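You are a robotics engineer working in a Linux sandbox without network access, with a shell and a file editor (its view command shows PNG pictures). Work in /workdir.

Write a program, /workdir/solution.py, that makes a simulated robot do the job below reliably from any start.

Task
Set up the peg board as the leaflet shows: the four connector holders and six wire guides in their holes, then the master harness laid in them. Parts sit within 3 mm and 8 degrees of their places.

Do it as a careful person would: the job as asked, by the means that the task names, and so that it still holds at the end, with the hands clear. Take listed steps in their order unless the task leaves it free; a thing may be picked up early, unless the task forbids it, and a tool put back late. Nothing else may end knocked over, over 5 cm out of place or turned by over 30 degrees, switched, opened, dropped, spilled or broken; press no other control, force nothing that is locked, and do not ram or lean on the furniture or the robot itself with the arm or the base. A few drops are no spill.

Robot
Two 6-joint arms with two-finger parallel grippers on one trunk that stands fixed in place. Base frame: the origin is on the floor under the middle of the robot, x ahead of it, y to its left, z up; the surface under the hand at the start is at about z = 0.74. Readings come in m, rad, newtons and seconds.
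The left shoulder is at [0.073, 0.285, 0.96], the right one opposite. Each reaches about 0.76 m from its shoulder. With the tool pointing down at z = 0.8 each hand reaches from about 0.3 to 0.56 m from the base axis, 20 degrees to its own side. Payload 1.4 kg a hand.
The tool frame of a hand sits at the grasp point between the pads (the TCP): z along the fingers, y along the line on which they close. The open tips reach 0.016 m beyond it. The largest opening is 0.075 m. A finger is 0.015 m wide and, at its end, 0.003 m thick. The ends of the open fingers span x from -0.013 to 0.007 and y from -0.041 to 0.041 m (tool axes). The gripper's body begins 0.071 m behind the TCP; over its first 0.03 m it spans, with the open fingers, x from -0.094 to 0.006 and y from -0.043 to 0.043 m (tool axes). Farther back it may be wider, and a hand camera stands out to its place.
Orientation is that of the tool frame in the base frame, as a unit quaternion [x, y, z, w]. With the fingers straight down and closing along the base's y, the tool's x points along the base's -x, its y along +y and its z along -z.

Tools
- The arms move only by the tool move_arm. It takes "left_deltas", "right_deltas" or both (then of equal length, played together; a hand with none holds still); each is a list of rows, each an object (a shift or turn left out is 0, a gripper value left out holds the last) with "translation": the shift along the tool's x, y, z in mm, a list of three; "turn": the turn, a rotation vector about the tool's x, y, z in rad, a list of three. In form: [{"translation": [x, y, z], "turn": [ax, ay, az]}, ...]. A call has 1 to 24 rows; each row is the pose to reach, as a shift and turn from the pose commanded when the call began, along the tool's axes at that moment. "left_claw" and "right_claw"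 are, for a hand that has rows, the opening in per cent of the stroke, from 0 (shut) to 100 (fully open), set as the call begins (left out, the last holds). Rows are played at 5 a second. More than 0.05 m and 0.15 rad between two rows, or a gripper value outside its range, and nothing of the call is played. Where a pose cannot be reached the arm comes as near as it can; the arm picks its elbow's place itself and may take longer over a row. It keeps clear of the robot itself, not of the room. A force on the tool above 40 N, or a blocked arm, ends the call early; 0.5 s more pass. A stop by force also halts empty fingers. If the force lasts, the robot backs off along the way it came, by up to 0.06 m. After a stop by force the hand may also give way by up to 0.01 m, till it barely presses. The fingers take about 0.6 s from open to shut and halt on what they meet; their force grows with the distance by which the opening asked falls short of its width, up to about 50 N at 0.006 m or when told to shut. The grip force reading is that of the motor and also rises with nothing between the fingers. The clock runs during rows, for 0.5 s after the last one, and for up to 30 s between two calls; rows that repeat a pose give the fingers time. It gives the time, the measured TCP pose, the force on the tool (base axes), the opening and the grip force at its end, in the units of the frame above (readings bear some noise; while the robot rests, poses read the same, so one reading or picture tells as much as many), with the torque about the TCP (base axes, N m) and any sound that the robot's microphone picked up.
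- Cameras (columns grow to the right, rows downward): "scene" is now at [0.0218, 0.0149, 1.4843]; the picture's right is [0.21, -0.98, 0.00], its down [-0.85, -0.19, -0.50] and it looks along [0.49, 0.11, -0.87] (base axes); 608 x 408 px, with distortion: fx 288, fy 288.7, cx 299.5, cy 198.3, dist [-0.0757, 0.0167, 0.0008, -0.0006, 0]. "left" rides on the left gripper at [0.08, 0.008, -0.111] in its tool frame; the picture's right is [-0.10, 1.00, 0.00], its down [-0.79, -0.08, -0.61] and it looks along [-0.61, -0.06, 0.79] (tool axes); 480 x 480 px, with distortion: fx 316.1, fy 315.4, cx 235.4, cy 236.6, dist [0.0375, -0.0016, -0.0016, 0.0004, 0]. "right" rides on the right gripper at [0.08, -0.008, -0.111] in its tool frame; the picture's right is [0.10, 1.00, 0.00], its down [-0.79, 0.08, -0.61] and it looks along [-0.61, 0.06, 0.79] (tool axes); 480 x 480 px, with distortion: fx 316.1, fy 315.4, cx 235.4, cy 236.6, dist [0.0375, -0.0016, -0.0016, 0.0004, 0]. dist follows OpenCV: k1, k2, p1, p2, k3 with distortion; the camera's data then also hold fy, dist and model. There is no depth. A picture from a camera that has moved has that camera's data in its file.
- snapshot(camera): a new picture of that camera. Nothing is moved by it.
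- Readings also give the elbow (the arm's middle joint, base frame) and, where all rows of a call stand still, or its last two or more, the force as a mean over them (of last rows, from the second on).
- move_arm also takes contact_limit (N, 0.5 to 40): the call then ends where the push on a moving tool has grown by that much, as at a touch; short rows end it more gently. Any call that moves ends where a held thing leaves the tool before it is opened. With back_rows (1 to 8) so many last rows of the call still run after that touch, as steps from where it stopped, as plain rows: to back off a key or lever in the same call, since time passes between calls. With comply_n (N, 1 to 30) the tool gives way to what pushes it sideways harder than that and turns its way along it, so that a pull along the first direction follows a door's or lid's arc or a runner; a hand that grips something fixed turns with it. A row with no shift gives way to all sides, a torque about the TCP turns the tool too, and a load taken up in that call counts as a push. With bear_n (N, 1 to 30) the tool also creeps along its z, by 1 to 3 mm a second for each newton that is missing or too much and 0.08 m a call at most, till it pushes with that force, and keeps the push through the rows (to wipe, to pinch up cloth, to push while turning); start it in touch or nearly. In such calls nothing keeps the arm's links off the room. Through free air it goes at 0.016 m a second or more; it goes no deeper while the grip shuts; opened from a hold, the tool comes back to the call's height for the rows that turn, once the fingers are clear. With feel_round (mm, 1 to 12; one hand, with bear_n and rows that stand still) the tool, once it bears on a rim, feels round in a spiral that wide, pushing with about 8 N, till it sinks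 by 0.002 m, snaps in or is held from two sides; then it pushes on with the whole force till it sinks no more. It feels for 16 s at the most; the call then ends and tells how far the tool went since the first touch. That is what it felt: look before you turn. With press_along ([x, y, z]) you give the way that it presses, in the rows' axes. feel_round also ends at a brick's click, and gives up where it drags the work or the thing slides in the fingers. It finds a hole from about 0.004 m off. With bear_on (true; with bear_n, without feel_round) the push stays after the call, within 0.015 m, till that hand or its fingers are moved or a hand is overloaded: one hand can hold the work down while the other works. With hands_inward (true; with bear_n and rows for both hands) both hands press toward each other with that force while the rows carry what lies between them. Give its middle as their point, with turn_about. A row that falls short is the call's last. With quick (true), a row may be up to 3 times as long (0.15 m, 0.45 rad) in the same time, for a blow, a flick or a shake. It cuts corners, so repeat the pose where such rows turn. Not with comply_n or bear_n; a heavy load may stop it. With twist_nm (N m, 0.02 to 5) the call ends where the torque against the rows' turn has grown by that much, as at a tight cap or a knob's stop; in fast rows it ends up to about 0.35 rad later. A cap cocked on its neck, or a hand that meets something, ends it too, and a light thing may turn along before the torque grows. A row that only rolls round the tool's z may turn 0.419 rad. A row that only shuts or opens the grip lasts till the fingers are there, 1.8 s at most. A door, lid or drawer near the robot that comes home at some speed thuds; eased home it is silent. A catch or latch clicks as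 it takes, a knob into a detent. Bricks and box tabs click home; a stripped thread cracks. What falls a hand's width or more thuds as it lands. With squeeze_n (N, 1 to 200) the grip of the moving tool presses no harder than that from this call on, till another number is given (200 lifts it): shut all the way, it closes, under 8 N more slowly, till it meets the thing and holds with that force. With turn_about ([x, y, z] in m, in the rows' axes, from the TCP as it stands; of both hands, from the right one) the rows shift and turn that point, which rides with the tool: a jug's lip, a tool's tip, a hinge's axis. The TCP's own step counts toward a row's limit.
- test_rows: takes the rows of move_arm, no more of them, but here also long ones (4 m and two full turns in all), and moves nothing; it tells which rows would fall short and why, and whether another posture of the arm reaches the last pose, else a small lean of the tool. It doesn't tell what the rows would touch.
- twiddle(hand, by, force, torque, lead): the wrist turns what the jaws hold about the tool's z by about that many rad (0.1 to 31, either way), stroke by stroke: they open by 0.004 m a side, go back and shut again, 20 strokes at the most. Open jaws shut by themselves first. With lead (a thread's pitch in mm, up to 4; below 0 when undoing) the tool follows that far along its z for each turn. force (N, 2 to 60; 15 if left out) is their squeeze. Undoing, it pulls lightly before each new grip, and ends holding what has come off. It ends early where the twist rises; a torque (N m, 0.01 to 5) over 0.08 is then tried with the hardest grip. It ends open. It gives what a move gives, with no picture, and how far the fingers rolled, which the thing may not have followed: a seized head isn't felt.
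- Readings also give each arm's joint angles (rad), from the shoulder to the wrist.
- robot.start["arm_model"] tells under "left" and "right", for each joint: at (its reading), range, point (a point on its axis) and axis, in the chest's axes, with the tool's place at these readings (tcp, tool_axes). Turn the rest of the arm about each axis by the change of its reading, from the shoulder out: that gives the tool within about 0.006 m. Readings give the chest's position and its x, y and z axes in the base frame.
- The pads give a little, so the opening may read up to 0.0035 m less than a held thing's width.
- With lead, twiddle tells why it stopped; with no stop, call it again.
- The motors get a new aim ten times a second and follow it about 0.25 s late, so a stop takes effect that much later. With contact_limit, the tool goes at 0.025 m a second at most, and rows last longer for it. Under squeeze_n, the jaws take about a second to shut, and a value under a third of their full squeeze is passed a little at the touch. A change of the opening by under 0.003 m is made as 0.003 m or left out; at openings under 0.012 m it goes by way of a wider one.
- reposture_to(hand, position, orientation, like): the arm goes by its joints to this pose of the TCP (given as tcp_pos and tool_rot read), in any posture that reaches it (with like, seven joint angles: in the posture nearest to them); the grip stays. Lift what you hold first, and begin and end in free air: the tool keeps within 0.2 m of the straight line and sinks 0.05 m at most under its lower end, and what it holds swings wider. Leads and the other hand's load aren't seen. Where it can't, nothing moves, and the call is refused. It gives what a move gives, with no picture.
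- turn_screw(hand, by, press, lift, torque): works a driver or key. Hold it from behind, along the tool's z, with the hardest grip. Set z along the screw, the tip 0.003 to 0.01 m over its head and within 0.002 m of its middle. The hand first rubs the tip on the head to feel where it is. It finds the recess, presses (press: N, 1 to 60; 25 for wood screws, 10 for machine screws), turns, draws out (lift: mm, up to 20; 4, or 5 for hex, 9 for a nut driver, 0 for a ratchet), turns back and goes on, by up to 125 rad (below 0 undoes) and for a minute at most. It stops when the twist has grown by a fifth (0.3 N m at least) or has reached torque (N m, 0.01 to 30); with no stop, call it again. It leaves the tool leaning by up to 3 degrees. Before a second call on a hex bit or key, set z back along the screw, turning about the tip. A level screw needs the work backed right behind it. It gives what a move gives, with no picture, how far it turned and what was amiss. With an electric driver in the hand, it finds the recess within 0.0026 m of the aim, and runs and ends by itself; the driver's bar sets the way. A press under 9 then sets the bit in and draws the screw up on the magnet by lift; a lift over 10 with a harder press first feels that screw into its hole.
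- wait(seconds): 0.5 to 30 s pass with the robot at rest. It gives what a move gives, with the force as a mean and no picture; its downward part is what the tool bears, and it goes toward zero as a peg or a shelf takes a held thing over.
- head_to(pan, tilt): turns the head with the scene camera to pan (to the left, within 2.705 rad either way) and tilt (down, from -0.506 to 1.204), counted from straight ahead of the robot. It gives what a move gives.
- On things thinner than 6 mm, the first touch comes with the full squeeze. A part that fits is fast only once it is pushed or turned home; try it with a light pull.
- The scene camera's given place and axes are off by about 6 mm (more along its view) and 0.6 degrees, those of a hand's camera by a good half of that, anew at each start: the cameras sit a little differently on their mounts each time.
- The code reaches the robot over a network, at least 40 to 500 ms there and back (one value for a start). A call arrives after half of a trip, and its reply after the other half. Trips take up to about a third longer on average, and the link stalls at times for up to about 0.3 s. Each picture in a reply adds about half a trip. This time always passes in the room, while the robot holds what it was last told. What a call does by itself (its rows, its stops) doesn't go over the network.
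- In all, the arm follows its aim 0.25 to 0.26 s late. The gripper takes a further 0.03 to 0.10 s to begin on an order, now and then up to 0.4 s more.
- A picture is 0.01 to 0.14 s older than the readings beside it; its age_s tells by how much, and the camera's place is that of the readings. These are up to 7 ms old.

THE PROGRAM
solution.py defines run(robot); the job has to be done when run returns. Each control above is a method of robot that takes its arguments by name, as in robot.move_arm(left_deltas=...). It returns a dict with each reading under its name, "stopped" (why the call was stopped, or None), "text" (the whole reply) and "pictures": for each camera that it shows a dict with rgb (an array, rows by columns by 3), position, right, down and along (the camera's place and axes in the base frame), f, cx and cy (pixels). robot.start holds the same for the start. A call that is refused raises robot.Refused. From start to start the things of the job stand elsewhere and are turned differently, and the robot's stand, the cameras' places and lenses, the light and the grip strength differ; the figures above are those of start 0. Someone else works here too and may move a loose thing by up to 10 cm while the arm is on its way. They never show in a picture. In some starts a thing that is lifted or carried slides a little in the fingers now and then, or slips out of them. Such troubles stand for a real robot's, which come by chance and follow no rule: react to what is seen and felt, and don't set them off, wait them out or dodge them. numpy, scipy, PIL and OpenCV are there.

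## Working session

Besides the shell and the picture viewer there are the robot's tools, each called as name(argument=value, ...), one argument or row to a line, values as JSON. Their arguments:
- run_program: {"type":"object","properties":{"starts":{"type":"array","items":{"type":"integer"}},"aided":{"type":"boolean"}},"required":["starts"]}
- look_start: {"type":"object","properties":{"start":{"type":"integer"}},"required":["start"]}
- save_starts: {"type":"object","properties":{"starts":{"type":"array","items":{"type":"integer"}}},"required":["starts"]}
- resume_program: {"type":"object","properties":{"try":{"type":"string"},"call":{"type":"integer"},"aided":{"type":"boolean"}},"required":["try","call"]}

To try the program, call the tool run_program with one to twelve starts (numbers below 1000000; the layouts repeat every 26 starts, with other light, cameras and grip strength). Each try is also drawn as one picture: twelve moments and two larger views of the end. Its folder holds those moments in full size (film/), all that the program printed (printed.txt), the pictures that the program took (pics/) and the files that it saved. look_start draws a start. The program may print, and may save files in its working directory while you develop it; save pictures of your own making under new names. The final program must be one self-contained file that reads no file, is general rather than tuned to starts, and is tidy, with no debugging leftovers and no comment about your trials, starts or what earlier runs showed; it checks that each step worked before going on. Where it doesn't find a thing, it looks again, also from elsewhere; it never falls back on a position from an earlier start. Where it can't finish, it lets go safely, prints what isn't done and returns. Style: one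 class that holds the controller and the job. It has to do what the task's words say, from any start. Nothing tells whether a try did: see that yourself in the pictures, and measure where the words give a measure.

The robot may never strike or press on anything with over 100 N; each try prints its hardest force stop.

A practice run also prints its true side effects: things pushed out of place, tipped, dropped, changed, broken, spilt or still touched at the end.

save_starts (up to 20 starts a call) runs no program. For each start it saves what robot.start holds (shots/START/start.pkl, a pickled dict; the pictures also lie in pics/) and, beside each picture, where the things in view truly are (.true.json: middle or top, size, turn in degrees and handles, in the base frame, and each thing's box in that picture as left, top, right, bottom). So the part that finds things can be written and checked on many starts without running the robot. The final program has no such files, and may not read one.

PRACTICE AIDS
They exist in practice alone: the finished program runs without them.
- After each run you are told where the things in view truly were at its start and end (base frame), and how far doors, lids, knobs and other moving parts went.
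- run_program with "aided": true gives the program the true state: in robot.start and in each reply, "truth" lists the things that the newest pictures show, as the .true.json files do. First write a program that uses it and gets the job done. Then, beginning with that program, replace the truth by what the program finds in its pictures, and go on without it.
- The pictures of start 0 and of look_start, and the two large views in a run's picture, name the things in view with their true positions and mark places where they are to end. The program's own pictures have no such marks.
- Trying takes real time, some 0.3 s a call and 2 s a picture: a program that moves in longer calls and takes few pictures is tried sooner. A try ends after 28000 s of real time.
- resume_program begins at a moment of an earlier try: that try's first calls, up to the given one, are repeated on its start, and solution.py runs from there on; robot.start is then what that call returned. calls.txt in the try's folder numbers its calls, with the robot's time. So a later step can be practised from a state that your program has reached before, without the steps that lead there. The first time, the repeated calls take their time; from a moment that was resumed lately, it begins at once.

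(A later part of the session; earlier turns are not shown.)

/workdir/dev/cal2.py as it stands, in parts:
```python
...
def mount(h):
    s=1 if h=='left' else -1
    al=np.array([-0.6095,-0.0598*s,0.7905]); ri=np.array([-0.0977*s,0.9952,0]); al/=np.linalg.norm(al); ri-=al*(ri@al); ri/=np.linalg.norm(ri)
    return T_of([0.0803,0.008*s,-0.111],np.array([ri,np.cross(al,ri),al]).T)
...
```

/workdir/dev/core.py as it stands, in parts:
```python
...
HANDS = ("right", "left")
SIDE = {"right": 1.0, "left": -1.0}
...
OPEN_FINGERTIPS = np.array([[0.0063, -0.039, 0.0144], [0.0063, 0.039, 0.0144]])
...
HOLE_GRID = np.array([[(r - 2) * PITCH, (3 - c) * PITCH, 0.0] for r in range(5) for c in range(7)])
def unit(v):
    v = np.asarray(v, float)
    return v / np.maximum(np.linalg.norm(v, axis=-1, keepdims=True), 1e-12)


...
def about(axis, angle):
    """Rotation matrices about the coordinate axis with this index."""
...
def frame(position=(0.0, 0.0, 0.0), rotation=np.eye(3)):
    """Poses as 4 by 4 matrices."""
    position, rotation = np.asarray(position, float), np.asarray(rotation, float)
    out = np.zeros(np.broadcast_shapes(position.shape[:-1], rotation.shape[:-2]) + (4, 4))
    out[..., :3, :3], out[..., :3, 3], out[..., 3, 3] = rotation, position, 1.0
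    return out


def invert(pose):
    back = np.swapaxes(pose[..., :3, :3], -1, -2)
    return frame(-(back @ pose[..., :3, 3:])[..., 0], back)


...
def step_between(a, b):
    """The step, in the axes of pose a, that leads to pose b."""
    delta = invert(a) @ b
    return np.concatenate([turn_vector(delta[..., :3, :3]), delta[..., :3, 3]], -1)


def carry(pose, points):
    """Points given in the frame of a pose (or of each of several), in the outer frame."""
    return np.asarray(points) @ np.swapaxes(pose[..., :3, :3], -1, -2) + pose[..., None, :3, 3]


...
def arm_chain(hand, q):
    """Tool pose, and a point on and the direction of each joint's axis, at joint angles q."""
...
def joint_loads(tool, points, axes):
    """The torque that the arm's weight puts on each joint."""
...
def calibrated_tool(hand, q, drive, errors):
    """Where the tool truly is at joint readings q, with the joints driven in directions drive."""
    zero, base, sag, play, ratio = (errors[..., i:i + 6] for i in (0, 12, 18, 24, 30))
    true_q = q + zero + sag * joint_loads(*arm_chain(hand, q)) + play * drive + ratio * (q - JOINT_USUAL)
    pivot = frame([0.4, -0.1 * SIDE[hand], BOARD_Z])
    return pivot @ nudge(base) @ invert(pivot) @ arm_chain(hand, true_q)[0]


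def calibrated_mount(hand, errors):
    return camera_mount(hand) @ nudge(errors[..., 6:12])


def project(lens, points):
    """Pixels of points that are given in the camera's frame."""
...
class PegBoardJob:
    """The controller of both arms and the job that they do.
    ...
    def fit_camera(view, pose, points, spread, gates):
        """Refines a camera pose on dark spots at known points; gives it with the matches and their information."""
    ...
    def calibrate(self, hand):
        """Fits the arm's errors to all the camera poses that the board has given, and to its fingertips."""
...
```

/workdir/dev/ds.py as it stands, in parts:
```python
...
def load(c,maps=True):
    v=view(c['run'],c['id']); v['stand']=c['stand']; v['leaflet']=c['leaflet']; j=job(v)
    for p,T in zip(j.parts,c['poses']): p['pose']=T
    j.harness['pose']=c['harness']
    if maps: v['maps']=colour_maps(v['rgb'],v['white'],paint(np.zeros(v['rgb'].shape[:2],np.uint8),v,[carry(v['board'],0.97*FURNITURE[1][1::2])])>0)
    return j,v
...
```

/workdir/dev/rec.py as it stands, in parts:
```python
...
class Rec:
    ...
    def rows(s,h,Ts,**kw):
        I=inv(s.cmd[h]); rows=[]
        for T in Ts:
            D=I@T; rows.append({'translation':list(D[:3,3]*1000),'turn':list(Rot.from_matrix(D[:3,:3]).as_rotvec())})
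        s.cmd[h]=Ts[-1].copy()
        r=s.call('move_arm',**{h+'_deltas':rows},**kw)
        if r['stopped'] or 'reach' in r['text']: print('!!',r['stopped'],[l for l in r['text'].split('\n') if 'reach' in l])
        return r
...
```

```bash
cd /workdir/dev; export OMP_NUM_THREADS=1 OPENBLAS_NUM_THREADS=1; cat > t68.py <<'E'
from ds import *
np.set_printoptions(precision=2,suppress=True,linewidth=200)
R=pickle.load(open('/tmp/R67.pkl','rb'))
for r in sorted(R,key=lambda r:r[0]):
    e=r[4][1][0]
    if 0.0035<np.linalg.norm(e)<0.02 and not r[1]:
        v=pickle.load(open('/workdir/runs/%s/v/%04d.pkl'%r[0][:2],'rb'))
        print(r[0],r[5][:2],(1000*e).round(1),v['camera'],v['q'],v['drive'],joint_loads(*arm_chain(v['camera'],v['q'])))
for run in ('024_start49','024_start50'):
    V=[pickle.load(open(f,'rb')) for f in sorted(glob.glob(f'/workdir/runs/{run}/v/*.pkl'))]
    print(run,V[-1]['errors']['right']*1000)
    for n,v in enumerate(V[:100]):
        if v['camera']=='right' and v['fixed']:
            E=V[-1]['errors']['right']; P=calibrated_tool('right',v['q'],v['drive'],E)@calibrated_mount('right',E); s=step_between(v['pose'],P)
            if n<45: print(n+1,v['found'].sum(),v['q'],np.degrees(s[:3]),1000*s[3:])
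E
python3 t68.py | cut -c1-220
```

```text
('019_start16', 70, 1, 0) [ 0.52 -0.48] [ 2.8 -2.1  1.7] right [-0.34  1.01  0.79  1.13  1.5  -0.63] [ 1.  1. -1. -1. -1. -1.] [ 0.   12.47  5.33  0.26  0.    0.  ]
('021_start39', 54, 2, 0) [ 0.65 -0.34] [14.3  3.9 -0.1] right [-0.11  0.95  0.96  0.67  1.44 -0.21] [-1. -1.  1. -1.  1.  1.] [ 0.   12.63  5.78  0.73  0.05  0.  ]
('021_start39', 55, 2, 1) [ 0.65 -0.34] [14.5  1.8 -0. ] right [-0.1   1.    1.04  0.56  1.45 -0.21] [ 1.  1.  1. -1.  1.  1.] [ 0.   12.74  5.65  0.71  0.04  0.  ]
('021_start39', 84, 1, 0) [ 0.52 -0.14] [ 2.5 -2.3  1. ] right [0.57 0.67 1.52 0.72 2.33 1.29] [ 1.  1. -1.  1.  1.  1.] [ 0.   10.28  5.02  0.31 -0.31 -0.  ]
('021_start42', 42, 1, 0) [ 0.59 -0.42] [4.1 0.2 1. ] right [-0.18  1.    0.79  1.02  1.89  0.98] [-1.  1. -1. -1.  1. -1.] [ 0.   12.6   5.53  0.46 -0.11 -0.01]
('021_start42', 125, 9, 0) [ 0.59 -0.23] [2.7 1.5 1.7] right [ 0.23  1.    0.85  1.07  1.58 -1.27] [-1.  1. -1.  1.  1. -1.] [ 0.   12.45  5.38  0.32 -0.06  0.01]
('024_start101', 42, 1, 0) [ 0.48 -0.6 ] [ 2.6 -1.3  3. ] right [-0.59  1.01  0.75  1.21  1.47 -0.79] [-1.  1. -1.  1.  1. -1.] [ 0.   12.41  5.28  0.21  0.01  0.  ]
('024_start23', 57, 2, 0) [ 0.61 -0.42] [4.8 0.1 2. ] right [-0.17  1.12  0.6   1.06  2.02  1.08] [-1.   1.   1.  -1.   1.   0.3] [ 0.   13.12  5.53  0.47 -0.17 -0.01]
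('024_start24', 41, 1, 0) [ 0.46 -0.6 ] [ 2.2 -2.7  2.8] right [-0.66  0.99  0.81  1.13  1.48 -0.76] [-1. -1.  1. -1.  1.  1.] [ 0.   12.38  5.34  0.27  0.01  0.  ]
('024_start24', 42, 1, 1) [ 0.46 -0.6 ] [ 1.8 -3.1  2.3] right [-0.66  1.02  0.94  0.99  1.48 -0.76] [-0.95  1.    1.   -1.    1.    1.  ] [ 0.   12.41  5.26  0.24  0.01  0.  ]
('024_start24', 83, 9, 0) [ 0.39 -0.6 ] [ 1.7 -1.   3.2] right [-0.69  0.85  1.06  1.11  1.56 -1.05] [-1.    1.   -1.    1.    1.   -0.01] [ 0.   11.52  5.21  0.16 -0.05  0.01]
('024_start24', 89, 7, 0) [ 0.55 -0.26] [4.  0.9 3.2] right [ 0.07  0.94  0.81  1.14  1.54 -0.18] [-1.  1. -1.  1. -1.  1.] [ 0.   12.18  5.37  0.31  0.01  0.  ]
('024_start24', 90, 7, 1) [ 0.55 -0.26] [2.9 0.7 1.8] right [ 0.08  0.98  0.94  0.98  1.54 -0.18] [ 1.  1.  1. -1. -1.  1.] [ 0.   12.33  5.35  0.3   0.01  0.  ]
('024_start24', 101, 8, 0) [ 0.6  -0.44] [ 4.7 -1.1  2.2] right [-0.3   0.98  0.83  0.82  1.53 -0.1 ] [-1.  1. -1.  1.  1.  1.] [ 0.   12.74  5.74  0.67  0.01  0.  ]
('024_start49', 58, 2, 0) [ 0.59 -0.4 ] [ 8.2 -1.6  2.3] right [-0.17  1.18  0.53  1.1   2.03  1.07] [-1.    1.   -1.    1.    1.    0.97] [ 0.   13.28  5.49  0.45 -0.17 -0.01]
('024_start49', 64, 2, 0) [ 0.59 -0.4 ] [ 9.7 -2.   3.4] right [-0.19  1.19  0.52  1.14  2.02  1.06] [-1.  1. -1.  1.  1.  1.] [ 0.   13.26  5.43  0.38 -0.17 -0.  ]
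('024_start49', 83, 2, 0) [ 0.59 -0.4 ] [ 8.9 -2.   3. ] right [-0.18  1.18  0.51  1.16  2.02  1.07] [-1.  1. -1.  1.  1.  1.] [ 0.   13.2   5.43  0.4  -0.17 -0.  ]
('024_start50', 41, 1, 0) [ 0.47 -0.6 ] [ 3.1 -3.2  3.6] right [-0.66  0.99  0.81  1.13  1.47 -0.76] [ 1.    1.   -1.   -0.66  1.   -1.  ] [ 0.   12.38  5.35  0.28  0.01  0.  ]
('024_start50', 88, 6, 0) [ 0.56 -0.26] [3.4 0.5 2.3] right [ 0.07  0.93  0.83  1.13  1.54 -0.18] [-1.  1. -1.  1. -1.  1.] [ 0.   12.14  5.37  0.31  0.01  0.  ]
('024_start50', 94, 7, 0) [ 0.57 -0.21] [6.9 1.3 3.3] right [0.16 1.05 0.71 1.17 1.59 0.36] [-1.  1. -1.  1.  1.  1.] [ 0.   12.62  5.34  0.27  0.01 -0.  ]
('024_start50', 95, 7, 1) [ 0.57 -0.21] [6.3 0.6 0.4] right [0.16 1.1  0.75 1.05 1.6  0.37] [-0.78  1.    1.   -1.    1.    1.  ] [ 0.   12.88  5.36  0.3   0.01 -0.  ]
('024_start50', 100, 8, 0) [ 0.61 -0.45] [ 3.9 -1.2  1.8] right [-0.29  0.98  0.84  0.82  1.53 -0.11] [-1.  1. -1.  1.  1.  1.] [ 0.   12.72  5.74  0.67  0.01  0.  ]
('024_start75', 45, 1, 0) [ 0.49 -0.56] [ 3.1 -1.1  2.1] right [-0.6   1.02  0.76  1.21  1.47 -0.8 ] [-1.  1. -1.  1. -1.  1.] [ 0.   12.41  5.26  0.19  0.01  0.  ]
('024_start75', 57, 2, 0) [ 0.62 -0.41] [4.8 0.7 2.7] right [-0.16  1.09  0.64  1.06  2.03  1.09] [-0.5  1.   1.  -1.   1.   1. ] [ 0.   13.    5.53  0.47 -0.17 -0.01]
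('024_start75', 58, 2, 1) [ 0.62 -0.41] [3.3 1.3 0.5] right [-0.15  1.12  0.76  0.94  2.03  1.09] [ 0.54  1.    1.   -1.   -0.36  0.31] [ 0.   13.08  5.48  0.43 -0.17 -0.  ]
024_start49 [  1.79   4.02  -1.43  77.39  14.97 -17.88  -5.63  -6.64   0.88   0.63   4.86  -8.34  -3.99 -14.9   -6.3    7.35  23.59  -1.05   0.     0.44   0.05  11.28   7.82   1.05  -2.16  -1.53  -0.49  -1.01
  -0.98  -0.46  -0.11   2.52  -2.4   -1.08  -4.34   0.28]
12 29 [0.56 0.32 1.69 1.1  1.53 0.23] [-0.05  0.03  0.03] [ 0.13 -1.12 -0.17]
13 18 [-0.    0.05  2.08  1.01  1.33  1.85] [-0.08  0.01  0.09] [-0.29 -0.43 -0.28]
14 18 [ 0.73 -0.26  2.69 -0.02  1.52  0.78] [ 0.13 -0.1  -0.2 ] [1.34 0.09 0.52]
15 28 [1.17 0.19 2.09 0.9  2.21 1.88] [ 0.09 -0.01  0.06] [0.18 0.38 0.11]
16 17 [0.63 0.99 0.93 1.42 1.43 0.9 ] [ 0.18 -0.06  0.  ] [ 0.24 -0.33  0.02]
17 25 [ 0.99  0.27  1.54  1.19  1.77 -1.88] [ 0.04  0.1  -0.03] [-0.16  0.41  0.12]
18 13 [ 0.68  0.07  2.37  0.61  1.79 -1.67] [ 0.   -0.05  0.1 ] [-0.01 -0.84 -0.67]
19 26 [-0.27 -0.47  2.69  0.58  0.98 -1.4 ] [-0.07  0.04  0.1 ] [-0.66  0.56 -0.37]
20 28 [-0.45  0.35  1.75  1.4   1.02 -1.95] [-0.02 -0.01 -0.07] [ 0.47 -0.08  0.28]
23 9 [-0.25 -0.01  2.25  0.94  1.51  0.14] [ 0.1  0.1 -0. ] [-0.39 -0.59  0.21]
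35 17 [-0.18  0.89  0.94  1.43  1.32 -1.9 ] [-0.1   0.21  0.05] [-0.58  0.82 -0.49]
38 5 [-1.03  0.48  1.62  1.12  1.3  -1.72] [-0.07  0.05  0.03] [ 0.21 -0.23 -0.24]
39 13 [-0.6   0.39  1.92  1.1   0.99 -1.89] [-0.13  0.14  0.03] [0.28 0.17 0.52]
40 16 [-0.12  0.07  2.33  1.04  1.   -1.95] [-0.16  0.12  0.05] [0.14 0.36 0.76]
41 20 [ 0.3  -0.37  2.52  0.82  1.26 -0.87] [-0.06  0.02 -0.04] [0.26 0.41 0.32]
42 14 [ 0.47 -0.02  2.25  0.93  1.49  0.33] [-0.02  0.23  0.16] [-0.02 -0.57 -0.01]
44 8 [0.45 0.01 2.39 0.72 2.18 1.89] [0.11 0.02 0.23] [0.54 0.21 0.52]
45 6 [ 0.91 -0.35  2.5   0.92  1.64 -1.85] [ 0.17 -0.06  0.24] [ 0.27 -0.54 -1.03]
024_start50 [ -1.82   7.17   6.93 111.22   6.87  41.68   0.85   4.16   0.47   1.95  -2.24   0.93 -13.62 -13.64   4.57  28.     0.2   -4.26   0.     0.18   0.29   8.86   1.02   1.04  -2.21  -1.6   -0.58  -1.26
  -0.77  -1.07   0.91   2.12  -3.34  -0.64  -6.55   0.14]
11 30 [0.5  0.32 1.68 1.11 1.53 0.17] [0.18 0.04 0.04] [ 0.02 -0.77  0.08]
12 22 [1.11 0.13 2.15 0.86 2.21 1.81] [-0.05  0.01  0.12] [0.73 0.59 0.11]
13 25 [ 0.99 -0.56  2.59  0.49  1.81  0.58] [-0.14  0.16 -0.5 ] [ 0.02 -0.19  0.94]
14 18 [0.25 0.15 2.29 0.57 1.36 1.95] [0.03 0.05 0.14] [0.06 0.15 0.82]
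15 25 [ 0.09 -0.16  2.37  0.65  0.9  -0.31] [-0.06 -0.14 -0.03] [ 0.05  0.53 -0.11]
16 14 [ 0.6   0.05  2.38  0.59  1.78 -1.75] [ 0.15  0.06 -0.05] [-0.61  0.99 -0.28]
17 22 [-0.31  0.64  1.53  1.43  1.   -1.47] [ 0.06 -0.02  0.11] [-0.41 -0.4  -0.52]
18 17 [-0.71 -0.35  2.44  1.04  0.9  -1.94] [-0.06  0.07 -0.1 ] [-0.72 -0.49 -0.62]
19 25 [1.22 0.77 1.23 1.42 2.19 1.64] [ 0.22 -0.07  0.02] [-1.02  0.37  0.83]
25 18 [ 0.05  1.04  0.83  1.3   1.27 -1.73] [-0.1   0.07  0.14] [-5.8  -0.06 -1.88]
26 13 [-0.54  0.52  1.68  1.12  0.96 -1.87] [0.07 0.18 0.17] [-0.02  1.5  -0.6 ]
29 8 [-0.13  0.46  1.77  0.43  1.   -0.73] [ 0.04  0.05 -0.03] [-0.12 -0.18  0.42]
30 15 [-0.43 -0.07  2.24  0.98  1.26 -1.68] [-0.09  0.04  0.08] [ 0.27 -0.58 -1.09]
31 8 [-0.38 -0.15  2.31  0.97  1.57 -0.56] [ 0.2   0.1  -0.01] [-0.77  0.14 -0.99]
32 15 [ 0.1  -0.52  2.54  0.96  1.25 -1.12] [-0.01  0.08  0.01] [ 0.12  0.73 -0.11]
33 12 [ 0.12 -0.21  2.35  0.9   1.63 -1.62] [ 0.11 -0.01 -0.04] [ 0.54 -0.27 -0.12]
34 13 [ 0.66 -0.19  2.32  0.97  1.58 -0.56] [ 0.01 -0.08 -0.09] [-0.22 -0.1   0.29]
35 11 [ 0.12 -0.39  2.47  0.98  1.46  1.  ] [ 0.06 -0.01 -0.  ] [-0.79  0.43 -0.14]
36 5 [ 0.07 -0.43  2.49  0.85  1.82  1.44] [-0.03 -0.12 -0.11] [-0.45  0.98  0.74]
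44 16 [ 0.11  0.17  2.08  0.75  1.41 -1.49] [0.1  0.04 0.11] [ 0.57 -0.18 -0.02]
45 11 [ 0.11  0.28  2.17  0.55  1.41 -1.49] [ 0.04  0.07 -0.08] [0.01 0.23 0.53]
```

```bash
cd /workdir/dev; export OMP_NUM_THREADS=1 OPENBLAS_NUM_THREADS=1; cat > t69.py <<'E'
from ds import *
np.set_printoptions(precision=2,suppress=True,linewidth=200)
R=pickle.load(open('/tmp/R67.pkl','rb')); A=[]
for r in sorted(R,key=lambda r:r[0]):
    e=r[4][1][0]
    if np.linalg.norm(e)<0.013 and not r[1]:
        v=pickle.load(open('/workdir/runs/%s/v/%04d.pkl'%r[0][:2],'rb')); h=v['camera']; d=about(2,SIDE[h]*v['q'][0])
        A.append([v['q'][2],*(1000*e@d),v['q'][1],v['drive'][2],int(r[0][0][:3])])
A=np.array(A)
for lo,hi in zip([0.4,0.6,0.7,0.8,0.9,1.0,1.1,1.3,1.6,2.0],[0.6,0.7,0.8,0.9,1.0,1.1,1.3,1.6,2.0,3.2]):
    S=A[(A[:,0]>=lo)&(A[:,0]<hi)]; print(lo,len(S),S[:,1:4].mean(0),S[:,1:4].std(0))
print(A[A[:,0]<0.9][np.argsort(A[A[:,0]<0.9][:,0])])
B=[]
for run in sorted(os.path.basename(r) for p in ('019','021','024') for r in glob.glob(f'/workdir/runs/{p}_*')):
    V=[pickle.load(open(f,'rb')) for f in sorted(glob.glob(f'/workdir/runs/{run}/v/*.pkl'))]
    for v in V:
        h=v['camera']
        if h in HANDS and v['fixed'] and v['found'].sum()>=10:
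            E=V[-1]['errors'][h]; P=calibrated_tool(h,v['q'],v['drive'],E)@calibrated_mount(h,E); d=about(2,SIDE[h]*v['q'][0])
            B.append([v['q'][2],*(1000*(P-v['pose'])[:3,3]@d),v['q'][1],v['q'][3],int(run[:3]),int(run[9:]),h=='right'])
B=np.array(B); pickle.dump(B,open('/tmp/B.pkl','wb'))
for lo,hi in zip([0.4,0.6,0.7,0.8,0.9,1.0,1.1,1.3,1.6,2.0],[0.6,0.7,0.8,0.9,1.0,1.1,1.3,1.6,2.0,3.2]):
    S=B[(B[:,0]>=lo)&(B[:,0]<hi)]; print(lo,len(S),S[:,1:4].mean(0),S[:,1:4].std(0))
print(B[abs(B[:,1])>2.5])
E
python3 t69.py 2>&1 | cut -c1-150
```

```text
0.4 4 [ 6.73 -0.43  2.23] [4.2  0.37 1.23]
0.6 19 [0.59 0.52 1.08] [1.65 0.8  0.66]
0.7 34 [0.99 0.44 0.8 ] [1.98 0.78 0.92]
0.8 78 [0.25 0.43 0.88] [1.48 0.78 0.94]
0.9 71 [-0.04  0.11  0.54] [1.21 0.82 0.8 ]
1.0 55 [-0.43  0.18  0.52] [0.98 0.88 0.7 ]
1.1 34 [0.   0.34 0.33] [0.97 0.7  0.7 ]
1.3 26 [-0.11 -0.11  0.89] [0.61 0.94 0.59]
1.6 65 [ 0.4 -0.1  0.6] [0.69 0.75 0.59]
2.0 98 [ 0.41 -0.16  0.68] [0.58 0.6  0.82]
[[ 0.51  9.13 -0.43  2.95  1.18 -1.   24.  ]
 [ 0.52  9.87 -0.16  3.45  1.19 -1.   24.  ]
 [ 0.53  8.39 -0.11  2.3   1.18 -1.   24.  ]
 [ 0.59 -0.49 -1.03  0.22  1.22 -1.   19.  ]
 [ 0.6   4.7   0.93  1.98  1.12  1.   24.  ]
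 [ 0.61 -0.81  0.9   0.75  1.1  -0.96 19.  ]
 [ 0.64 -0.25 -0.07  0.03  1.19 -1.   19.  ]
 [ 0.64  2.08  0.99  1.36  1.07 -1.   19.  ]
 [ 0.64 -1.    0.57  0.87  1.08 -1.   21.  ]
 [ 0.64  4.62  1.49  2.71  1.09  1.   24.  ]
 [ 0.65 -0.2  -0.01  0.94  1.19 -1.   21.  ]
 [ 0.66 -0.08  0.93  0.4   1.08 -1.   21.  ]
 [ 0.66 -0.3   0.    1.21  1.15 -1.   19.  ]
 [ 0.66  1.18 -0.88 -0.06  1.15 -1.   19.  ]
 [ 0.66  0.01  1.94  1.81  1.07 -1.   19.  ]
 [ 0.67 -0.13 -0.72  0.76  1.28  1.   19.  ]
 [ 0.67  1.85  1.22  0.59  1.06 -1.   21.  ]
 [ 0.68  0.62 -0.17  1.58  1.18 -1.   21.  ]
 [ 0.69  0.04  0.04  0.65  1.27  1.   21.  ]
 [ 0.69  0.36  1.14  0.95  1.09 -1.   21.  ]
 [ 0.69 -0.36  1.05  1.62  1.14 -1.   21.  ]
 [ 0.7  -1.68  1.22  0.9   1.09 -1.   19.  ]
 [ 0.7   0.59 -0.76  1.42  1.08 -1.   19.  ]
 [ 0.71  6.98  0.24  3.34  1.05 -1.   24.  ]
 [ 0.71  0.16 -0.17 -1.11  1.24  1.   19.  ]
 [ 0.71 -1.01  0.36  0.3   1.06 -1.   19.  ]
 [ 0.72 -0.56  0.26  1.85  1.04 -1.   19.  ]
 [ 0.72  2.45  0.04  0.07  1.16  1.   24.  ]
 [ 0.72  0.11  0.7   0.58  1.04 -1.   21.  ]
 [ 0.72  0.79 -0.37  0.03  1.14 -1.   21.  ]
 [ 0.73  0.08 -0.41  0.52  1.16 -1.   19.  ]
 [ 0.73  0.06  1.18 -0.02  1.23  1.   21.  ]
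 [ 0.73 -0.73  1.22  0.32  1.11 -1.   19.  ]
 [ 0.73 -0.35  0.56  0.55  1.06 -1.   21.  ]
 [ 0.73  0.04  0.73  0.41  1.04 -1.   19.  ]
 [ 0.74  0.37  0.92 -0.6   1.23  1.   19.  ]
 [ 0.74  2.53 -0.38  1.28  1.03 -1.   24.  ]
 [ 0.74 -0.71  2.37  0.44  1.08 -1.   19.  ]
 [ 0.75 -0.77  1.92  0.37  1.08 -1.   21.  ]
 [ 0.75  2.92  0.35  2.97  1.01 -1.   24.  ]
 [ 0.75  6.3  -0.39  0.4   1.1   1.   24.  ]
 [ 0.75 -0.    0.09  1.48  1.02 -1.   19.  ]
 [ 0.76  1.7  -0.67  1.9   1.01 -1.   24.  ]
 [ 0.76  3.17  0.83  2.05  1.02 -1.   24.  ]
 [ 0.76  3.05  1.75  0.55  1.12  1.   24.  ]
 [ 0.77  0.67 -0.49  1.21  1.23  1.   21.  ]
 [ 0.78 -0.95  1.61  0.9   1.09 -1.   21.  ]
 [ 0.78 -0.11  0.29  0.7   1.18  1.   19.  ]
 [ 0.78 -0.02  0.7   1.22  1.02 -1.   21.  ]
 [ 0.78  0.46 -0.56 -0.66  1.18  1.   19.  ]
 [ 0.79  3.99  0.92  1.02  1.   -1.   21.  ]
 [ 0.79 -0.66  0.21  0.38  1.07 -1.   19.  ]
 [ 0.79  0.96  1.14  1.21  1.03 -1.   21.  ]
 [ 0.79  3.28 -1.05  1.68  1.01 -1.   19.  ]
 [ 0.8   0.68  0.58  1.01  1.12  1.   21.  ]
 [ 0.8  -0.8   0.21  0.15  1.1   1.   19.  ]
 [ 0.8  -0.53  0.16  0.77  1.06 -0.85 21.  ]
 [ 0.8  -0.2   1.15  1.44  0.99 -1.   19.  ]
 [ 0.8   0.44  0.49  0.63  1.   -1.   21.  ]
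 [ 0.8   1.    0.46  0.76  1.09  1.   19.  ]
 [ 0.8   0.15 -0.48  0.5   1.02 -1.   19.  ]
 [ 0.81  4.06  0.62  3.24  0.94 -1.   24.  ]
 [ 0.81  0.32 -0.4  -0.29  1.21  1.   19.  ]
 [ 0.81  4.41 -0.68  3.58  0.99 -1.   24.  ]
 [ 0.81 -1.1   1.82  1.3   1.07 -1.   19.  ]
 [ 0.81  3.43 -0.79  2.78  0.99  1.   24.  ]
 [ 0.81  0.49  0.7  -0.48  1.08  1.   21.  ]
 [ 0.81 -1.22  0.05  1.27  1.05 -1.   19.  ]
 [ 0.82 -0.24  0.6  -0.59  1.11  1.   19.  ]
 [ 0.82  0.22  1.88  1.12  1.06 -1.   21.  ]
 [ 0.82 -0.26 -0.03  0.58  1.16  1.   21.  ]
 [ 0.82 -0.12  1.33  1.13  1.08  1.   19.  ]
 [ 0.83 -0.08  1.64  1.68  0.98 -1.   24.  ]
 [ 0.83  3.38  0.28  2.31  0.93 -1.   24.  ]
 [ 0.83  0.61  1.05  0.79  1.02 -1.   21.  ]
 [ 0.83  0.17 -0.16  1.25  1.01 -1.   19.  ]
 [ 0.83  4.86  0.29  2.22  0.98 -1.   24.  ]
 [ 0.83  0.58 -0.67  1.6   1.02 -1.   21.  ]
 [ 0.83  0.72 -0.23  1.39  0.99 -1.   24.  ]
 [ 0.83 -0.56 -0.23  0.22  1.09  1.   21.  ]
 [ 0.84  0.27 -0.35  0.01  1.19  1.   21.  ]
 [ 0.84 -1.19  0.55 -0.03  1.11  1.   19.  ]
 [ 0.84  0.16  0.3   1.56  0.98 -1.   19.  ]
 [ 0.84 -0.08  0.14  0.77  1.11  1.   21.  ]
 [ 0.84  4.12 -0.03  1.84  0.98 -1.   24.  ]
 [ 0.84 -0.14  0.56 -0.62  1.07  1.   21.  ]
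 [ 0.84 -1.9   0.72  2.38  0.98 -1.   19.  ]
 [ 0.84  0.49  0.92  0.35  1.02 -1.   19.  ]
 [ 0.84 -0.85 -1.03  0.14  1.13 -1.   19.  ]
 [ 0.85 -1.47  0.14  1.41  1.03 -1.   21.  ]
 [ 0.85 -0.7   2.09  0.3   1.12  1.   21.  ]
 [ 0.85 -0.99 -1.07  0.73  1.12  0.89 21.  ]
 [ 0.85 -0.8   0.43  0.13  1.11  1.   19.  ]
 [ 0.85 -1.03 -0.29  0.72  1.02 -1.   21.  ]
 [ 0.85  2.99  0.84  1.7   1.   -1.   21.  ]
 [ 0.85 -0.83 -0.2   0.8   1.02 -1.   19.  ]
 [ 0.85  0.09  0.3  -1.36  1.03 -1.   19.  ]
 [ 0.85  0.27  0.69  1.35  1.01 -1.   19.  ]
 [ 0.86 -0.64  1.56  0.92  1.    1.   21.  ]
 [ 0.86  1.07  1.08  0.73  0.96 -1.   19.  ]
 [ 0.86 -1.21  0.28  1.42  0.99 -1.   21.  ]
 [ 0.86  0.65  0.68  0.69  1.01 -1.   21.  ]
 [ 0.87 -0.8   1.12  1.11  0.96 -1.   19.  ]
 [ 0.87 -0.86  1.82 -0.3   1.13  1.   19.  ]
 [ 0.87 -0.68  0.51  0.51  0.98 -1.   21.  ]
 [ 0.87 -2.11  0.31 -0.06  1.07 -1.   19.  ]
 [ 0.87 -0.66  0.98  1.98  0.97 -1.   19.  ]
 [ 0.87 -0.88 -0.26  0.76  1.05  1.   19.  ]
 [ 0.87  0.32 -0.62  0.43  1.01 -1.   21.  ]
 [ 0.87 -0.11  0.14  0.82  0.98 -1.   19.  ]
 [ 0.87  0.08  0.93  1.25  1.06  1.   19.  ]
 [ 0.87 -0.99  0.57 -0.09  1.13  1.   21.  ]
 [ 0.87 -0.99 -0.02 -0.42  1.01 -1.   21.  ]
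 [ 0.88 -1.22  1.01  0.22  0.99  1.   19.  ]
 [ 0.88  0.02  0.85  1.25  0.96 -1.   21.  ]
 [ 0.88  2.53  1.    0.65  1.04  1.   24.  ]
 [ 0.88 -0.88  1.96  0.93  1.   -1.   19.  ]
 [ 0.88  1.03  0.53  0.88  1.04  1.   24.  ]
 [ 0.89  0.1   0.2   0.19  1.04  1.   21.  ]
 [ 0.89  0.33 -1.55  0.01  1.08  1.   19.  ]
 [ 0.89 -1.4  -0.31  2.89  0.96 -1.   19.  ]
 [ 0.89  0.18  1.23 -0.24  1.06 -1.   21.  ]
 [ 0.89  0.16  0.   -0.03  1.06  1.   21.  ]
 [ 0.89 -1.11  1.71  0.76  0.99 -1.   19.  ]
 [ 0.89 -0.78  2.5   0.18  1.03 -1.   19.  ]
 [ 0.89  2.79  0.39  1.13  0.97 -1.   19.  ]
 [ 0.89 -1.23  0.14  1.68  0.98  1.   21.  ]
 [ 0.89 -0.04  0.15  1.26  0.96 -1.   21.  ]
 [ 0.89  2.72 -0.31 -1.21  1.04  1.   21.  ]
 [ 0.9  -0.04  0.66  2.03  0.98 -1.   21.  ]
 [ 0.9   1.11  0.59  1.41  0.98 -1.   19.  ]
 [ 0.9   0.36  0.56 -0.1   1.12  1.   21.  ]
 [ 0.9   1.01  0.43  0.99  0.96 -1.   19.  ]
 [ 0.9   0.37  0.22  1.85  0.95 -1.   21.  ]
 [ 0.9   1.69 -0.55  1.5   1.03  1.   24.  ]]
0.4 7 [ 0.73 -0.04  0.17] [1.3  0.37 0.57]
0.6 41 [ 0.56 -0.05  0.19] [1.13 0.49 0.98]
0.7 63 [0.54 0.07 0.1 ] [1.23 0.44 0.6 ]
0.8 81 [0.23 0.02 0.1 ] [0.93 0.41 0.44]
0.9 89 [0.05 0.09 0.03] [0.42 0.52 0.31]
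1.0 108 [ 0.01 -0.04  0.11] [0.38 0.5  0.3 ]
1.1 237 [-0.05 -0.02  0.03] [0.37 0.42 0.34]
1.3 466 [-0.09 -0.03 -0.01] [0.37 0.42 0.32]
1.6 467 [-0.07 -0.01 -0.02] [0.31 0.38 0.34]
2.0 610 [-0.   -0.03  0.01] [0.31 0.37 0.36]
[[ 0.74  5.71 -0.49  1.88  1.07  1.24 19.   15.    1.  ]
 [ 0.8   2.99 -0.55  0.95  1.    1.29 19.   15.    1.  ]
 [ 0.78  2.9   0.02  2.05  1.07  1.24 19.   16.    1.  ]
 [ 0.62  2.98 -0.28  0.42  1.05  1.19 19.    6.    1.  ]
 [ 0.64  5.88  0.18  6.08  1.1   1.35 21.   38.    0.  ]
 [ 0.73  2.92  1.15  0.22  1.04  1.23 21.   38.    0.  ]
 [ 0.81  2.93 -0.49  0.89  1.    1.28 21.   41.    1.  ]
 [ 0.77  4.01  0.31  0.72  1.02  1.3  21.   41.    1.  ]
 [ 0.76  3.97 -0.77  1.48  1.04  1.01 21.   42.    1.  ]
 [ 0.59  3.79 -0.42  1.44  1.11  1.12 21.   42.    1.  ]
 [ 0.83  6.06 -0.35  0.56  1.04  1.3  24.   50.    1.  ]]
```

```bash
cd /workdir/dev; export OMP_NUM_THREADS=1 OPENBLAS_NUM_THREADS=1; cat > t70.py <<'E'
from ds import *
np.set_printoptions(precision=1,suppress=True,linewidth=200)
R=pickle.load(open('/tmp/R67.pkl','rb')); rows=[]; D={}
for run in sorted(os.path.basename(r) for p in ('019','021','024') for r in glob.glob(f'/workdir/runs/{p}_*')):
    V=[pickle.load(open(f,'rb')) for f in sorted(glob.glob(f'/workdir/runs/{run}/v/*.pkl'))]; h='right'; E=V[-1]['errors'][h]; B=[]
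    for v in V:
        if v['camera']==h and v['fixed'] and v['found'].sum()>=8:
            P=calibrated_tool(h,v['q'],v['drive'],E)@calibrated_mount(h,E); d=about(2,SIDE[h]*v['q'][0])
            B.append([v['q'][2],(1000*(P-v['pose'])[:3,3]@d)[0]])
    for r in R:
        if r[0][0]==run and not r[1] and np.linalg.norm(r[4][1][0])<0.013:
            v=V[r[0][1]-1]
            if v['camera']==h: B.append([v['q'][2],(1000*r[4][1][0]@about(2,v['q'][0]))[0]])
    B=np.array(B); B=B[np.argsort(B[:,0])]
    D[run]=[{k:v[k] for k in('camera','q','drive','pose','found','position','right','down','along')} for v in V if v['camera'] in HANDS and v['fixed']],V[-1]['errors']
    rows.append((E[3],run,E[:6]*1000,E[15:18]*1000,' '.join('%.2f:%.0f'%tuple(b) for b in B[:7])))
pickle.dump(D,open('/tmp/D70.pkl','wb'))
for r in sorted(rows): print(*r[1:])
E
python3 t70.py 2>&1 | cut -c1-170
```

```text
021_start41 [  2.2   1.5  -5.  -91.3  10.  -59.1] [-25.4   1.2   3.7] 0.77:4 0.81:3 0.82:2 0.83:1 0.83:1 0.90:-0 0.90:1
019_start15 [  4.7  -2.1  -2.4 -91.2  10.5 -58.4] [-19.3  -1.9   4.1] 0.74:6 0.80:3 0.84:0 0.90:1 0.90:2 0.91:-0 0.92:-0
019_start2 [  4.9   3.5   1.1 -27.1  19.   48.6] [ 0.  -3.5  6. ] 0.53:0 0.61:-1 0.67:-0 0.70:-0 0.71:-1 0.79:-0 0.80:-1
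021_start28 [  4.9   4.4   1.  -26.9  19.1  50.6] [-2.2  5.7  5.3] 0.64:0 0.64:-1 0.68:0 0.69:0 0.73:-0 0.82:-0 0.83:-1
019_start9 [  1.5  -0.1   3.  -23.8   2.5  33.5] [-9.4 -4.2  2.8] 0.65:0 0.73:-1 0.73:0 0.76:1 0.77:0 0.82:-0 0.87:-1
019_start18 [  6.7  -4.2   6.6 -20.8   8.    8.6] [-5.2  5.7  2.3] 0.71:-0 0.72:0 0.73:0 0.74:0 0.79:-1 0.81:-1 0.83:0
021_start35 [  1.9  -1.3   1.4 -19.7   0.7  30.1] [-6.8 -1.1  1.9] 0.66:0 0.68:0 0.77:0 0.77:-0 0.78:-1 0.78:-0 0.80:1
021_start53 [  1.4   4.6   4.4 -19.2   4.6 -85.1] [1.8 3.  7.5] 0.79:0 0.80:0 0.83:-0 0.87:0 0.92:-0 0.95:0 0.95:-0
021_start44 [ -1.4  -3.5   3.3 -17.3   8.    6.2] [ 0.  -0.9  1.8] 0.57:0 0.63:-0 0.64:1 0.67:-0 0.75:-0 0.78:-0 0.78:1
019_start26 [ -2.8   6.    3.1 -11.3 -23.7   6.5] [  1.2 -14.2   3.9] 0.66:0 0.72:-1 0.75:-0 0.78:-0 0.79:-0 0.82:-0 0.87:0
021_start52 [ -0.7   1.3   4.7  -8.2 -25.6   8.1] [-7.7  2.6  2.4] 0.63:-0 0.66:-0 0.70:0 0.72:0 0.84:-0 0.87:-1 0.87:0
019_start19 [-0.  -0.2  5.4 -6.2  3.  19.3] [9.9 5.3 3.2] 0.73:0 0.81:0 0.85:0 0.85:-0 0.85:0 0.86:1 0.87:-1
021_start45 [-1.3  1.9  2.5 -5.5  2.  18.2] [21.  -1.   2.8] 0.68:1 0.77:1 0.80:-0 0.85:-0 0.86:1 0.88:0 0.90:0
021_start38 [  1.3   6.5   9.6   0.9  19.2 -53.5] [12.   5.1  6.4] 0.62:-0 0.65:1 0.65:-0 0.68:0 0.69:0 0.69:-0 0.72:0
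019_start12 [  1.2   5.9   8.2   3.6  19.2 -52.4] [-0.  21.5  5.2] 0.59:-0 0.64:-0 0.66:0 0.66:-0 0.69:0 0.70:-2 0.71:0
021_start56 [  2.2   6.6   9.9   6.6  15.9 -47.3] [4.2 0.3 5.4] 0.75:-0 0.77:0 0.78:1 0.80:0 0.86:-1 0.88:0 0.88:0
019_start17 [ -3.6  -4.1   1.2  10.8 -16.4  10.4] [-1.2 -5.3 -0.5] 0.64:-0 0.77:0 0.83:0 0.86:1 0.88:-0 0.89:0 0.95:1
019_start14 [-0.9  2.8  4.2 18.6  7.  21.8] [12.8  6.9  2.6] 0.72:-0 0.74:-0 0.75:-0 0.77:-0 0.80:-0 0.84:0 0.84:-2
021_start39 [ 2.7 -0.6  3.3 40.7 22.9 12.4] [30.6  0.   1.6] 0.65:1 0.68:1 0.72:0 0.74:0 0.79:1 0.81:1 0.87:0
019_start13 [ 3.7  1.8  5.2 41.2 22.7 14.9] [18.9  8.1  1.6] 0.58:2 0.70:1 0.72:1 0.72:0 0.75:1 0.76:0 0.80:0
021_start32 [ 3.9 -2.   4.6 55.1 50.4  2.7] [19.7 16.2 -2. ] 0.67:2 0.69:2 0.72:1 0.79:-0 0.81:0 0.82:0 0.84:0
019_start6 [ 6.6 -1.8  3.2 56.7 48.4 -0. ] [12.2 11.3 -2.2] 0.62:3 0.63:1 0.64:2 0.66:1 0.74:2 0.78:0 0.80:1
024_start23 [  3.3   1.    3.   71.9  15.8 -16.9] [20.7  1.7 -2. ] 0.60:5 0.72:2 0.76:2 0.78:1 0.88:1 1.04:0 1.05:1
024_start75 [  3.9   1.6   2.8  72.1  15.  -17.9] [26.9 16.1 -1.8] 0.64:5 0.76:3 0.76:3 0.79:2 0.88:3 0.96:-0 1.01:0
024_start101 [ -3.9   1.    0.6  74.1  14.8 -16.8] [ 14.2 -15.5  -2.2] 0.72:3 0.75:3 0.78:2 0.83:-0 0.90:2 0.92:1 0.92:1
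024_start49 [  1.8   4.   -1.4  77.4  15.  -17.9] [ 7.4 23.6 -1. ] 0.51:9 0.52:10 0.53:8 0.74:3 0.78:1 0.79:2 0.83:1
019_start16 [ -5.4  15.4   6.4  85.6  -4.9 -64.1] [12.7 -3.5  1.1] 0.78:3 0.79:3 0.80:2 0.83:2 0.84:1 0.86:0 0.87:1
021_start42 [ -1.4  11.2   1.9  90.2  -4.8 -62.7] [23.7  4.7 -0.2] 0.54:5 0.59:4 0.76:4 0.79:1 0.79:4 0.80:0 0.80:0
024_start50 [ -1.8   7.2   6.9 111.2   6.9  41.7] [28.   0.2 -4.3] 0.69:5 0.71:7 0.75:6 0.81:4 0.83:3 0.83:4 0.83:6
024_start24 [  3.    5.4  10.  112.8   5.6  44.2] [15.8  3.5 -5. ] 0.62:5 0.69:5 0.81:4 0.81:3 0.83:4 0.83:5 0.85:3
```

```bash
cd /workdir/dev; export OMP_NUM_THREADS=1 OPENBLAS_NUM_THREADS=1; cat > t71.py <<'E'
from ds import *
import core
R=pickle.load(open('/tmp/R67.pkl','rb')); D={}
for run in sorted(os.path.basename(r) for p in ('019','021','024') for r in glob.glob(f'/workdir/runs/{p}_*')):
    V=[pickle.load(open(f,'rb')) for f in sorted(glob.glob(f'/workdir/runs/{run}/v/*.pkl'))]
    for h in HANDS:
        F=[];C=[]
        for v in V:
            if v['camera']==h and v['fixed']:
                fit=PegBoardJob.fit_camera(v,v['pose'],carry(v['board'],HOLE_GRID),np.r_[[0.012]*3,[0.004]*3],(1.0,))
                if fit is None: continue
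                noise = np.linalg.inv(fit["information"] + np.eye(6)) + np.diag(np.r_[[0.0015] * 3, [0.0004] * 3] ** 2)
                F.append((v['q'],v['drive'],v['pose'],np.linalg.cholesky(np.linalg.inv(noise)).T))
        for r in R:
            if r[0][0]==run and not r[1] and np.linalg.norm(r[4][1][0])<0.013:
                v=V[r[0][1]-1]
                if v['camera']==h: C.append((v['q'],v['drive'],carry(invert(v['pose']),[r[5]+r[4][1][0]])[0],r[5]))
        E=V[-1]['errors'][h]; lens={k:[v for v in V if v['camera']==h][0][k] for k in('f','fy','cx','cy','dist')}
        D[run,h]=F,C,E,(lens,project(lens,carry(invert(calibrated_mount(h,E)),OPEN_FINGERTIPS)))
pickle.dump(D,open('/tmp/D71.pkl','wb'))
E
python3 t71.py; cat > t72.py <<'E'
from ds import *
import core
from multiprocessing import Pool
np.set_printoptions(precision=2,suppress=True,linewidth=200)
D=pickle.load(open('/tmp/D71.pkl','rb')); base0=core.calibrated_tool
def make(K,b0,side,lin=0.0):
    def f(hand,q,drive,errors):
        T=base0(hand,q,drive,errors); q=np.asarray(q)
        s=0.24*errors[...,3]*(np.cos(q[...,0]) if side is not None else 1)+(side or 0)*(0.166*errors[...,4]+0.0*errors[...,5])*np.sin(q[...,0])
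        b=q[...,2]-0.24; e=K*s**2*np.cos(b/2)/(4*np.sin(b/2)**2+b0**2)+lin*s*b0**2/(4*np.sin(b/2)**2+b0**2)
        p=arm_chain(hand,q)[1]
        return frame(-e[...,None]*unit(p[...,3,:]-p[...,1,:]))@T
    return f
def one(a):
    key,par=a; F,C,E,tips=D[key]; h=key[1]; core.calibrated_tool=f=make(*par)
    class R: start={}
    j=PegBoardJob(R); j.errors[h]=E.copy(); j.fingertips[h]=tips; j.fixes[h]=F[:9]+[x for x in F[9:] if x[0][2]>1.0][:25]
    for _ in range(3): j.calibrate(h)
    E=j.errors[h]; out=[]
    for q,d,P,w in F:
        if np.linalg.inv(w.T@w)[3:,3:].trace()<0.002**2: out.append([q[2],E[3],*(1000*(f(h,q,d,E)@j.mount[h]-P)[:3,3]@about(2,SIDE[h]*q[0])),0])
    for q,d,p,t in C: out.append([q[2],E[3],*(1000*(carry(f(h,q,d,E)@j.mount[h],[p])[0]-t)@about(2,SIDE[h]*q[0])),1])
    return out
if __name__=='__main__':
  with Pool(2) as P:
    for par in eval(sys.argv[1]):
        A=np.array([x for o in P.map(one,[(k,par) for k in D]) for x in o]); big=abs(A[:,1])>0.05
        rms=lambda S:np.sqrt((S[:,2:5]**2).mean(0))
        print(par,'q2<.7',A[big&(A[:,0]<0.7),2].mean().round(2),rms(A[big&(A[:,0]<0.7)]),'<.95',A[big&(A[:,0]>0.7)&(A[:,0]<0.95),2].mean().round(2),rms(A[big&(A[:,0]>0.7)&(A[:,0]<0.95)]),'rest',rms(A[big&(A[:,0]>0.95)]),'small',rms(A[~big&(A[:,0]<0.95)]),'max %.1f'%abs(A[:,2]).max(),flush=True)
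    pickle.dump(A,open('/tmp/A72.pkl','wb'))
E
time python3 t72.py "[(0,0.2,None),(3.9,0.0,None),(3.9,0.2,None),(3.9,0.2,0),(3.9,0.2,1),(3.9,0.2,-1),(3.0,0.2,0),(3.9,0.3,0),(5,0.3,0)]"
```

```text
(0, 0.2, None) q2<.7 3.68 [4.67 0.76 2.15] <.95 1.94 [2.6  0.73 1.3 ] rest [0.56 0.51 0.56] small [0.56 0.66 0.64] max 10.0
(3.9, 0.0, None) q2<.7 -4.3 [5.81 0.79 1.72] <.95 -0.64 [1.27 0.74 0.93] rest [0.54 0.52 0.57] small [0.62 0.67 0.63] max 14.1
(3.9, 0.2, None) q2<.7 -1.44 [3.09 0.74 1.36] <.95 -0.27 [1.06 0.73 0.96] rest [0.52 0.52 0.56] small [0.54 0.67 0.62] max 9.4
(3.9, 0.2, 0) q2<.7 0.13 [1.19 0.77 1.22] <.95 0.15 [0.82 0.75 0.98] rest [0.5  0.53 0.57] small [0.53 0.67 0.63] max 3.2
(3.9, 0.2, 1) q2<.7 0.14 [1.54 0.75 1.28] <.95 0.18 [0.9  0.75 1.  ] rest [0.5  0.53 0.57] small [0.54 0.67 0.63] max 3.7
(3.9, 0.2, -1) q2<.7 0.02 [1.19 0.8  1.23] <.95 0.12 [0.84 0.76 0.98] rest [0.5  0.51 0.57] small [0.55 0.67 0.63] max 3.2
(3.0, 0.2, 0) q2<.7 0.85 [1.46 0.76 1.38] <.95 0.53 [1.02 0.74 1.03] rest [0.5  0.53 0.57] small [0.53 0.67 0.64] max 4.0
(3.9, 0.3, 0) q2<.7 0.96 [1.65 0.77 1.43] <.95 0.39 [0.93 0.75 1.02] rest [0.5  0.53 0.57] small [0.53 0.67 0.64] max 4.3
(5, 0.3, 0) q2<.7 0.32 [1.31 0.78 1.29] <.95 0.0 [0.84 0.76 0.98] rest [0.51 0.53 0.58] small [0.54 0.67 0.63] max 3.6
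real	0m13.960s
user	0m19.600s
sys	0m0.841s
```

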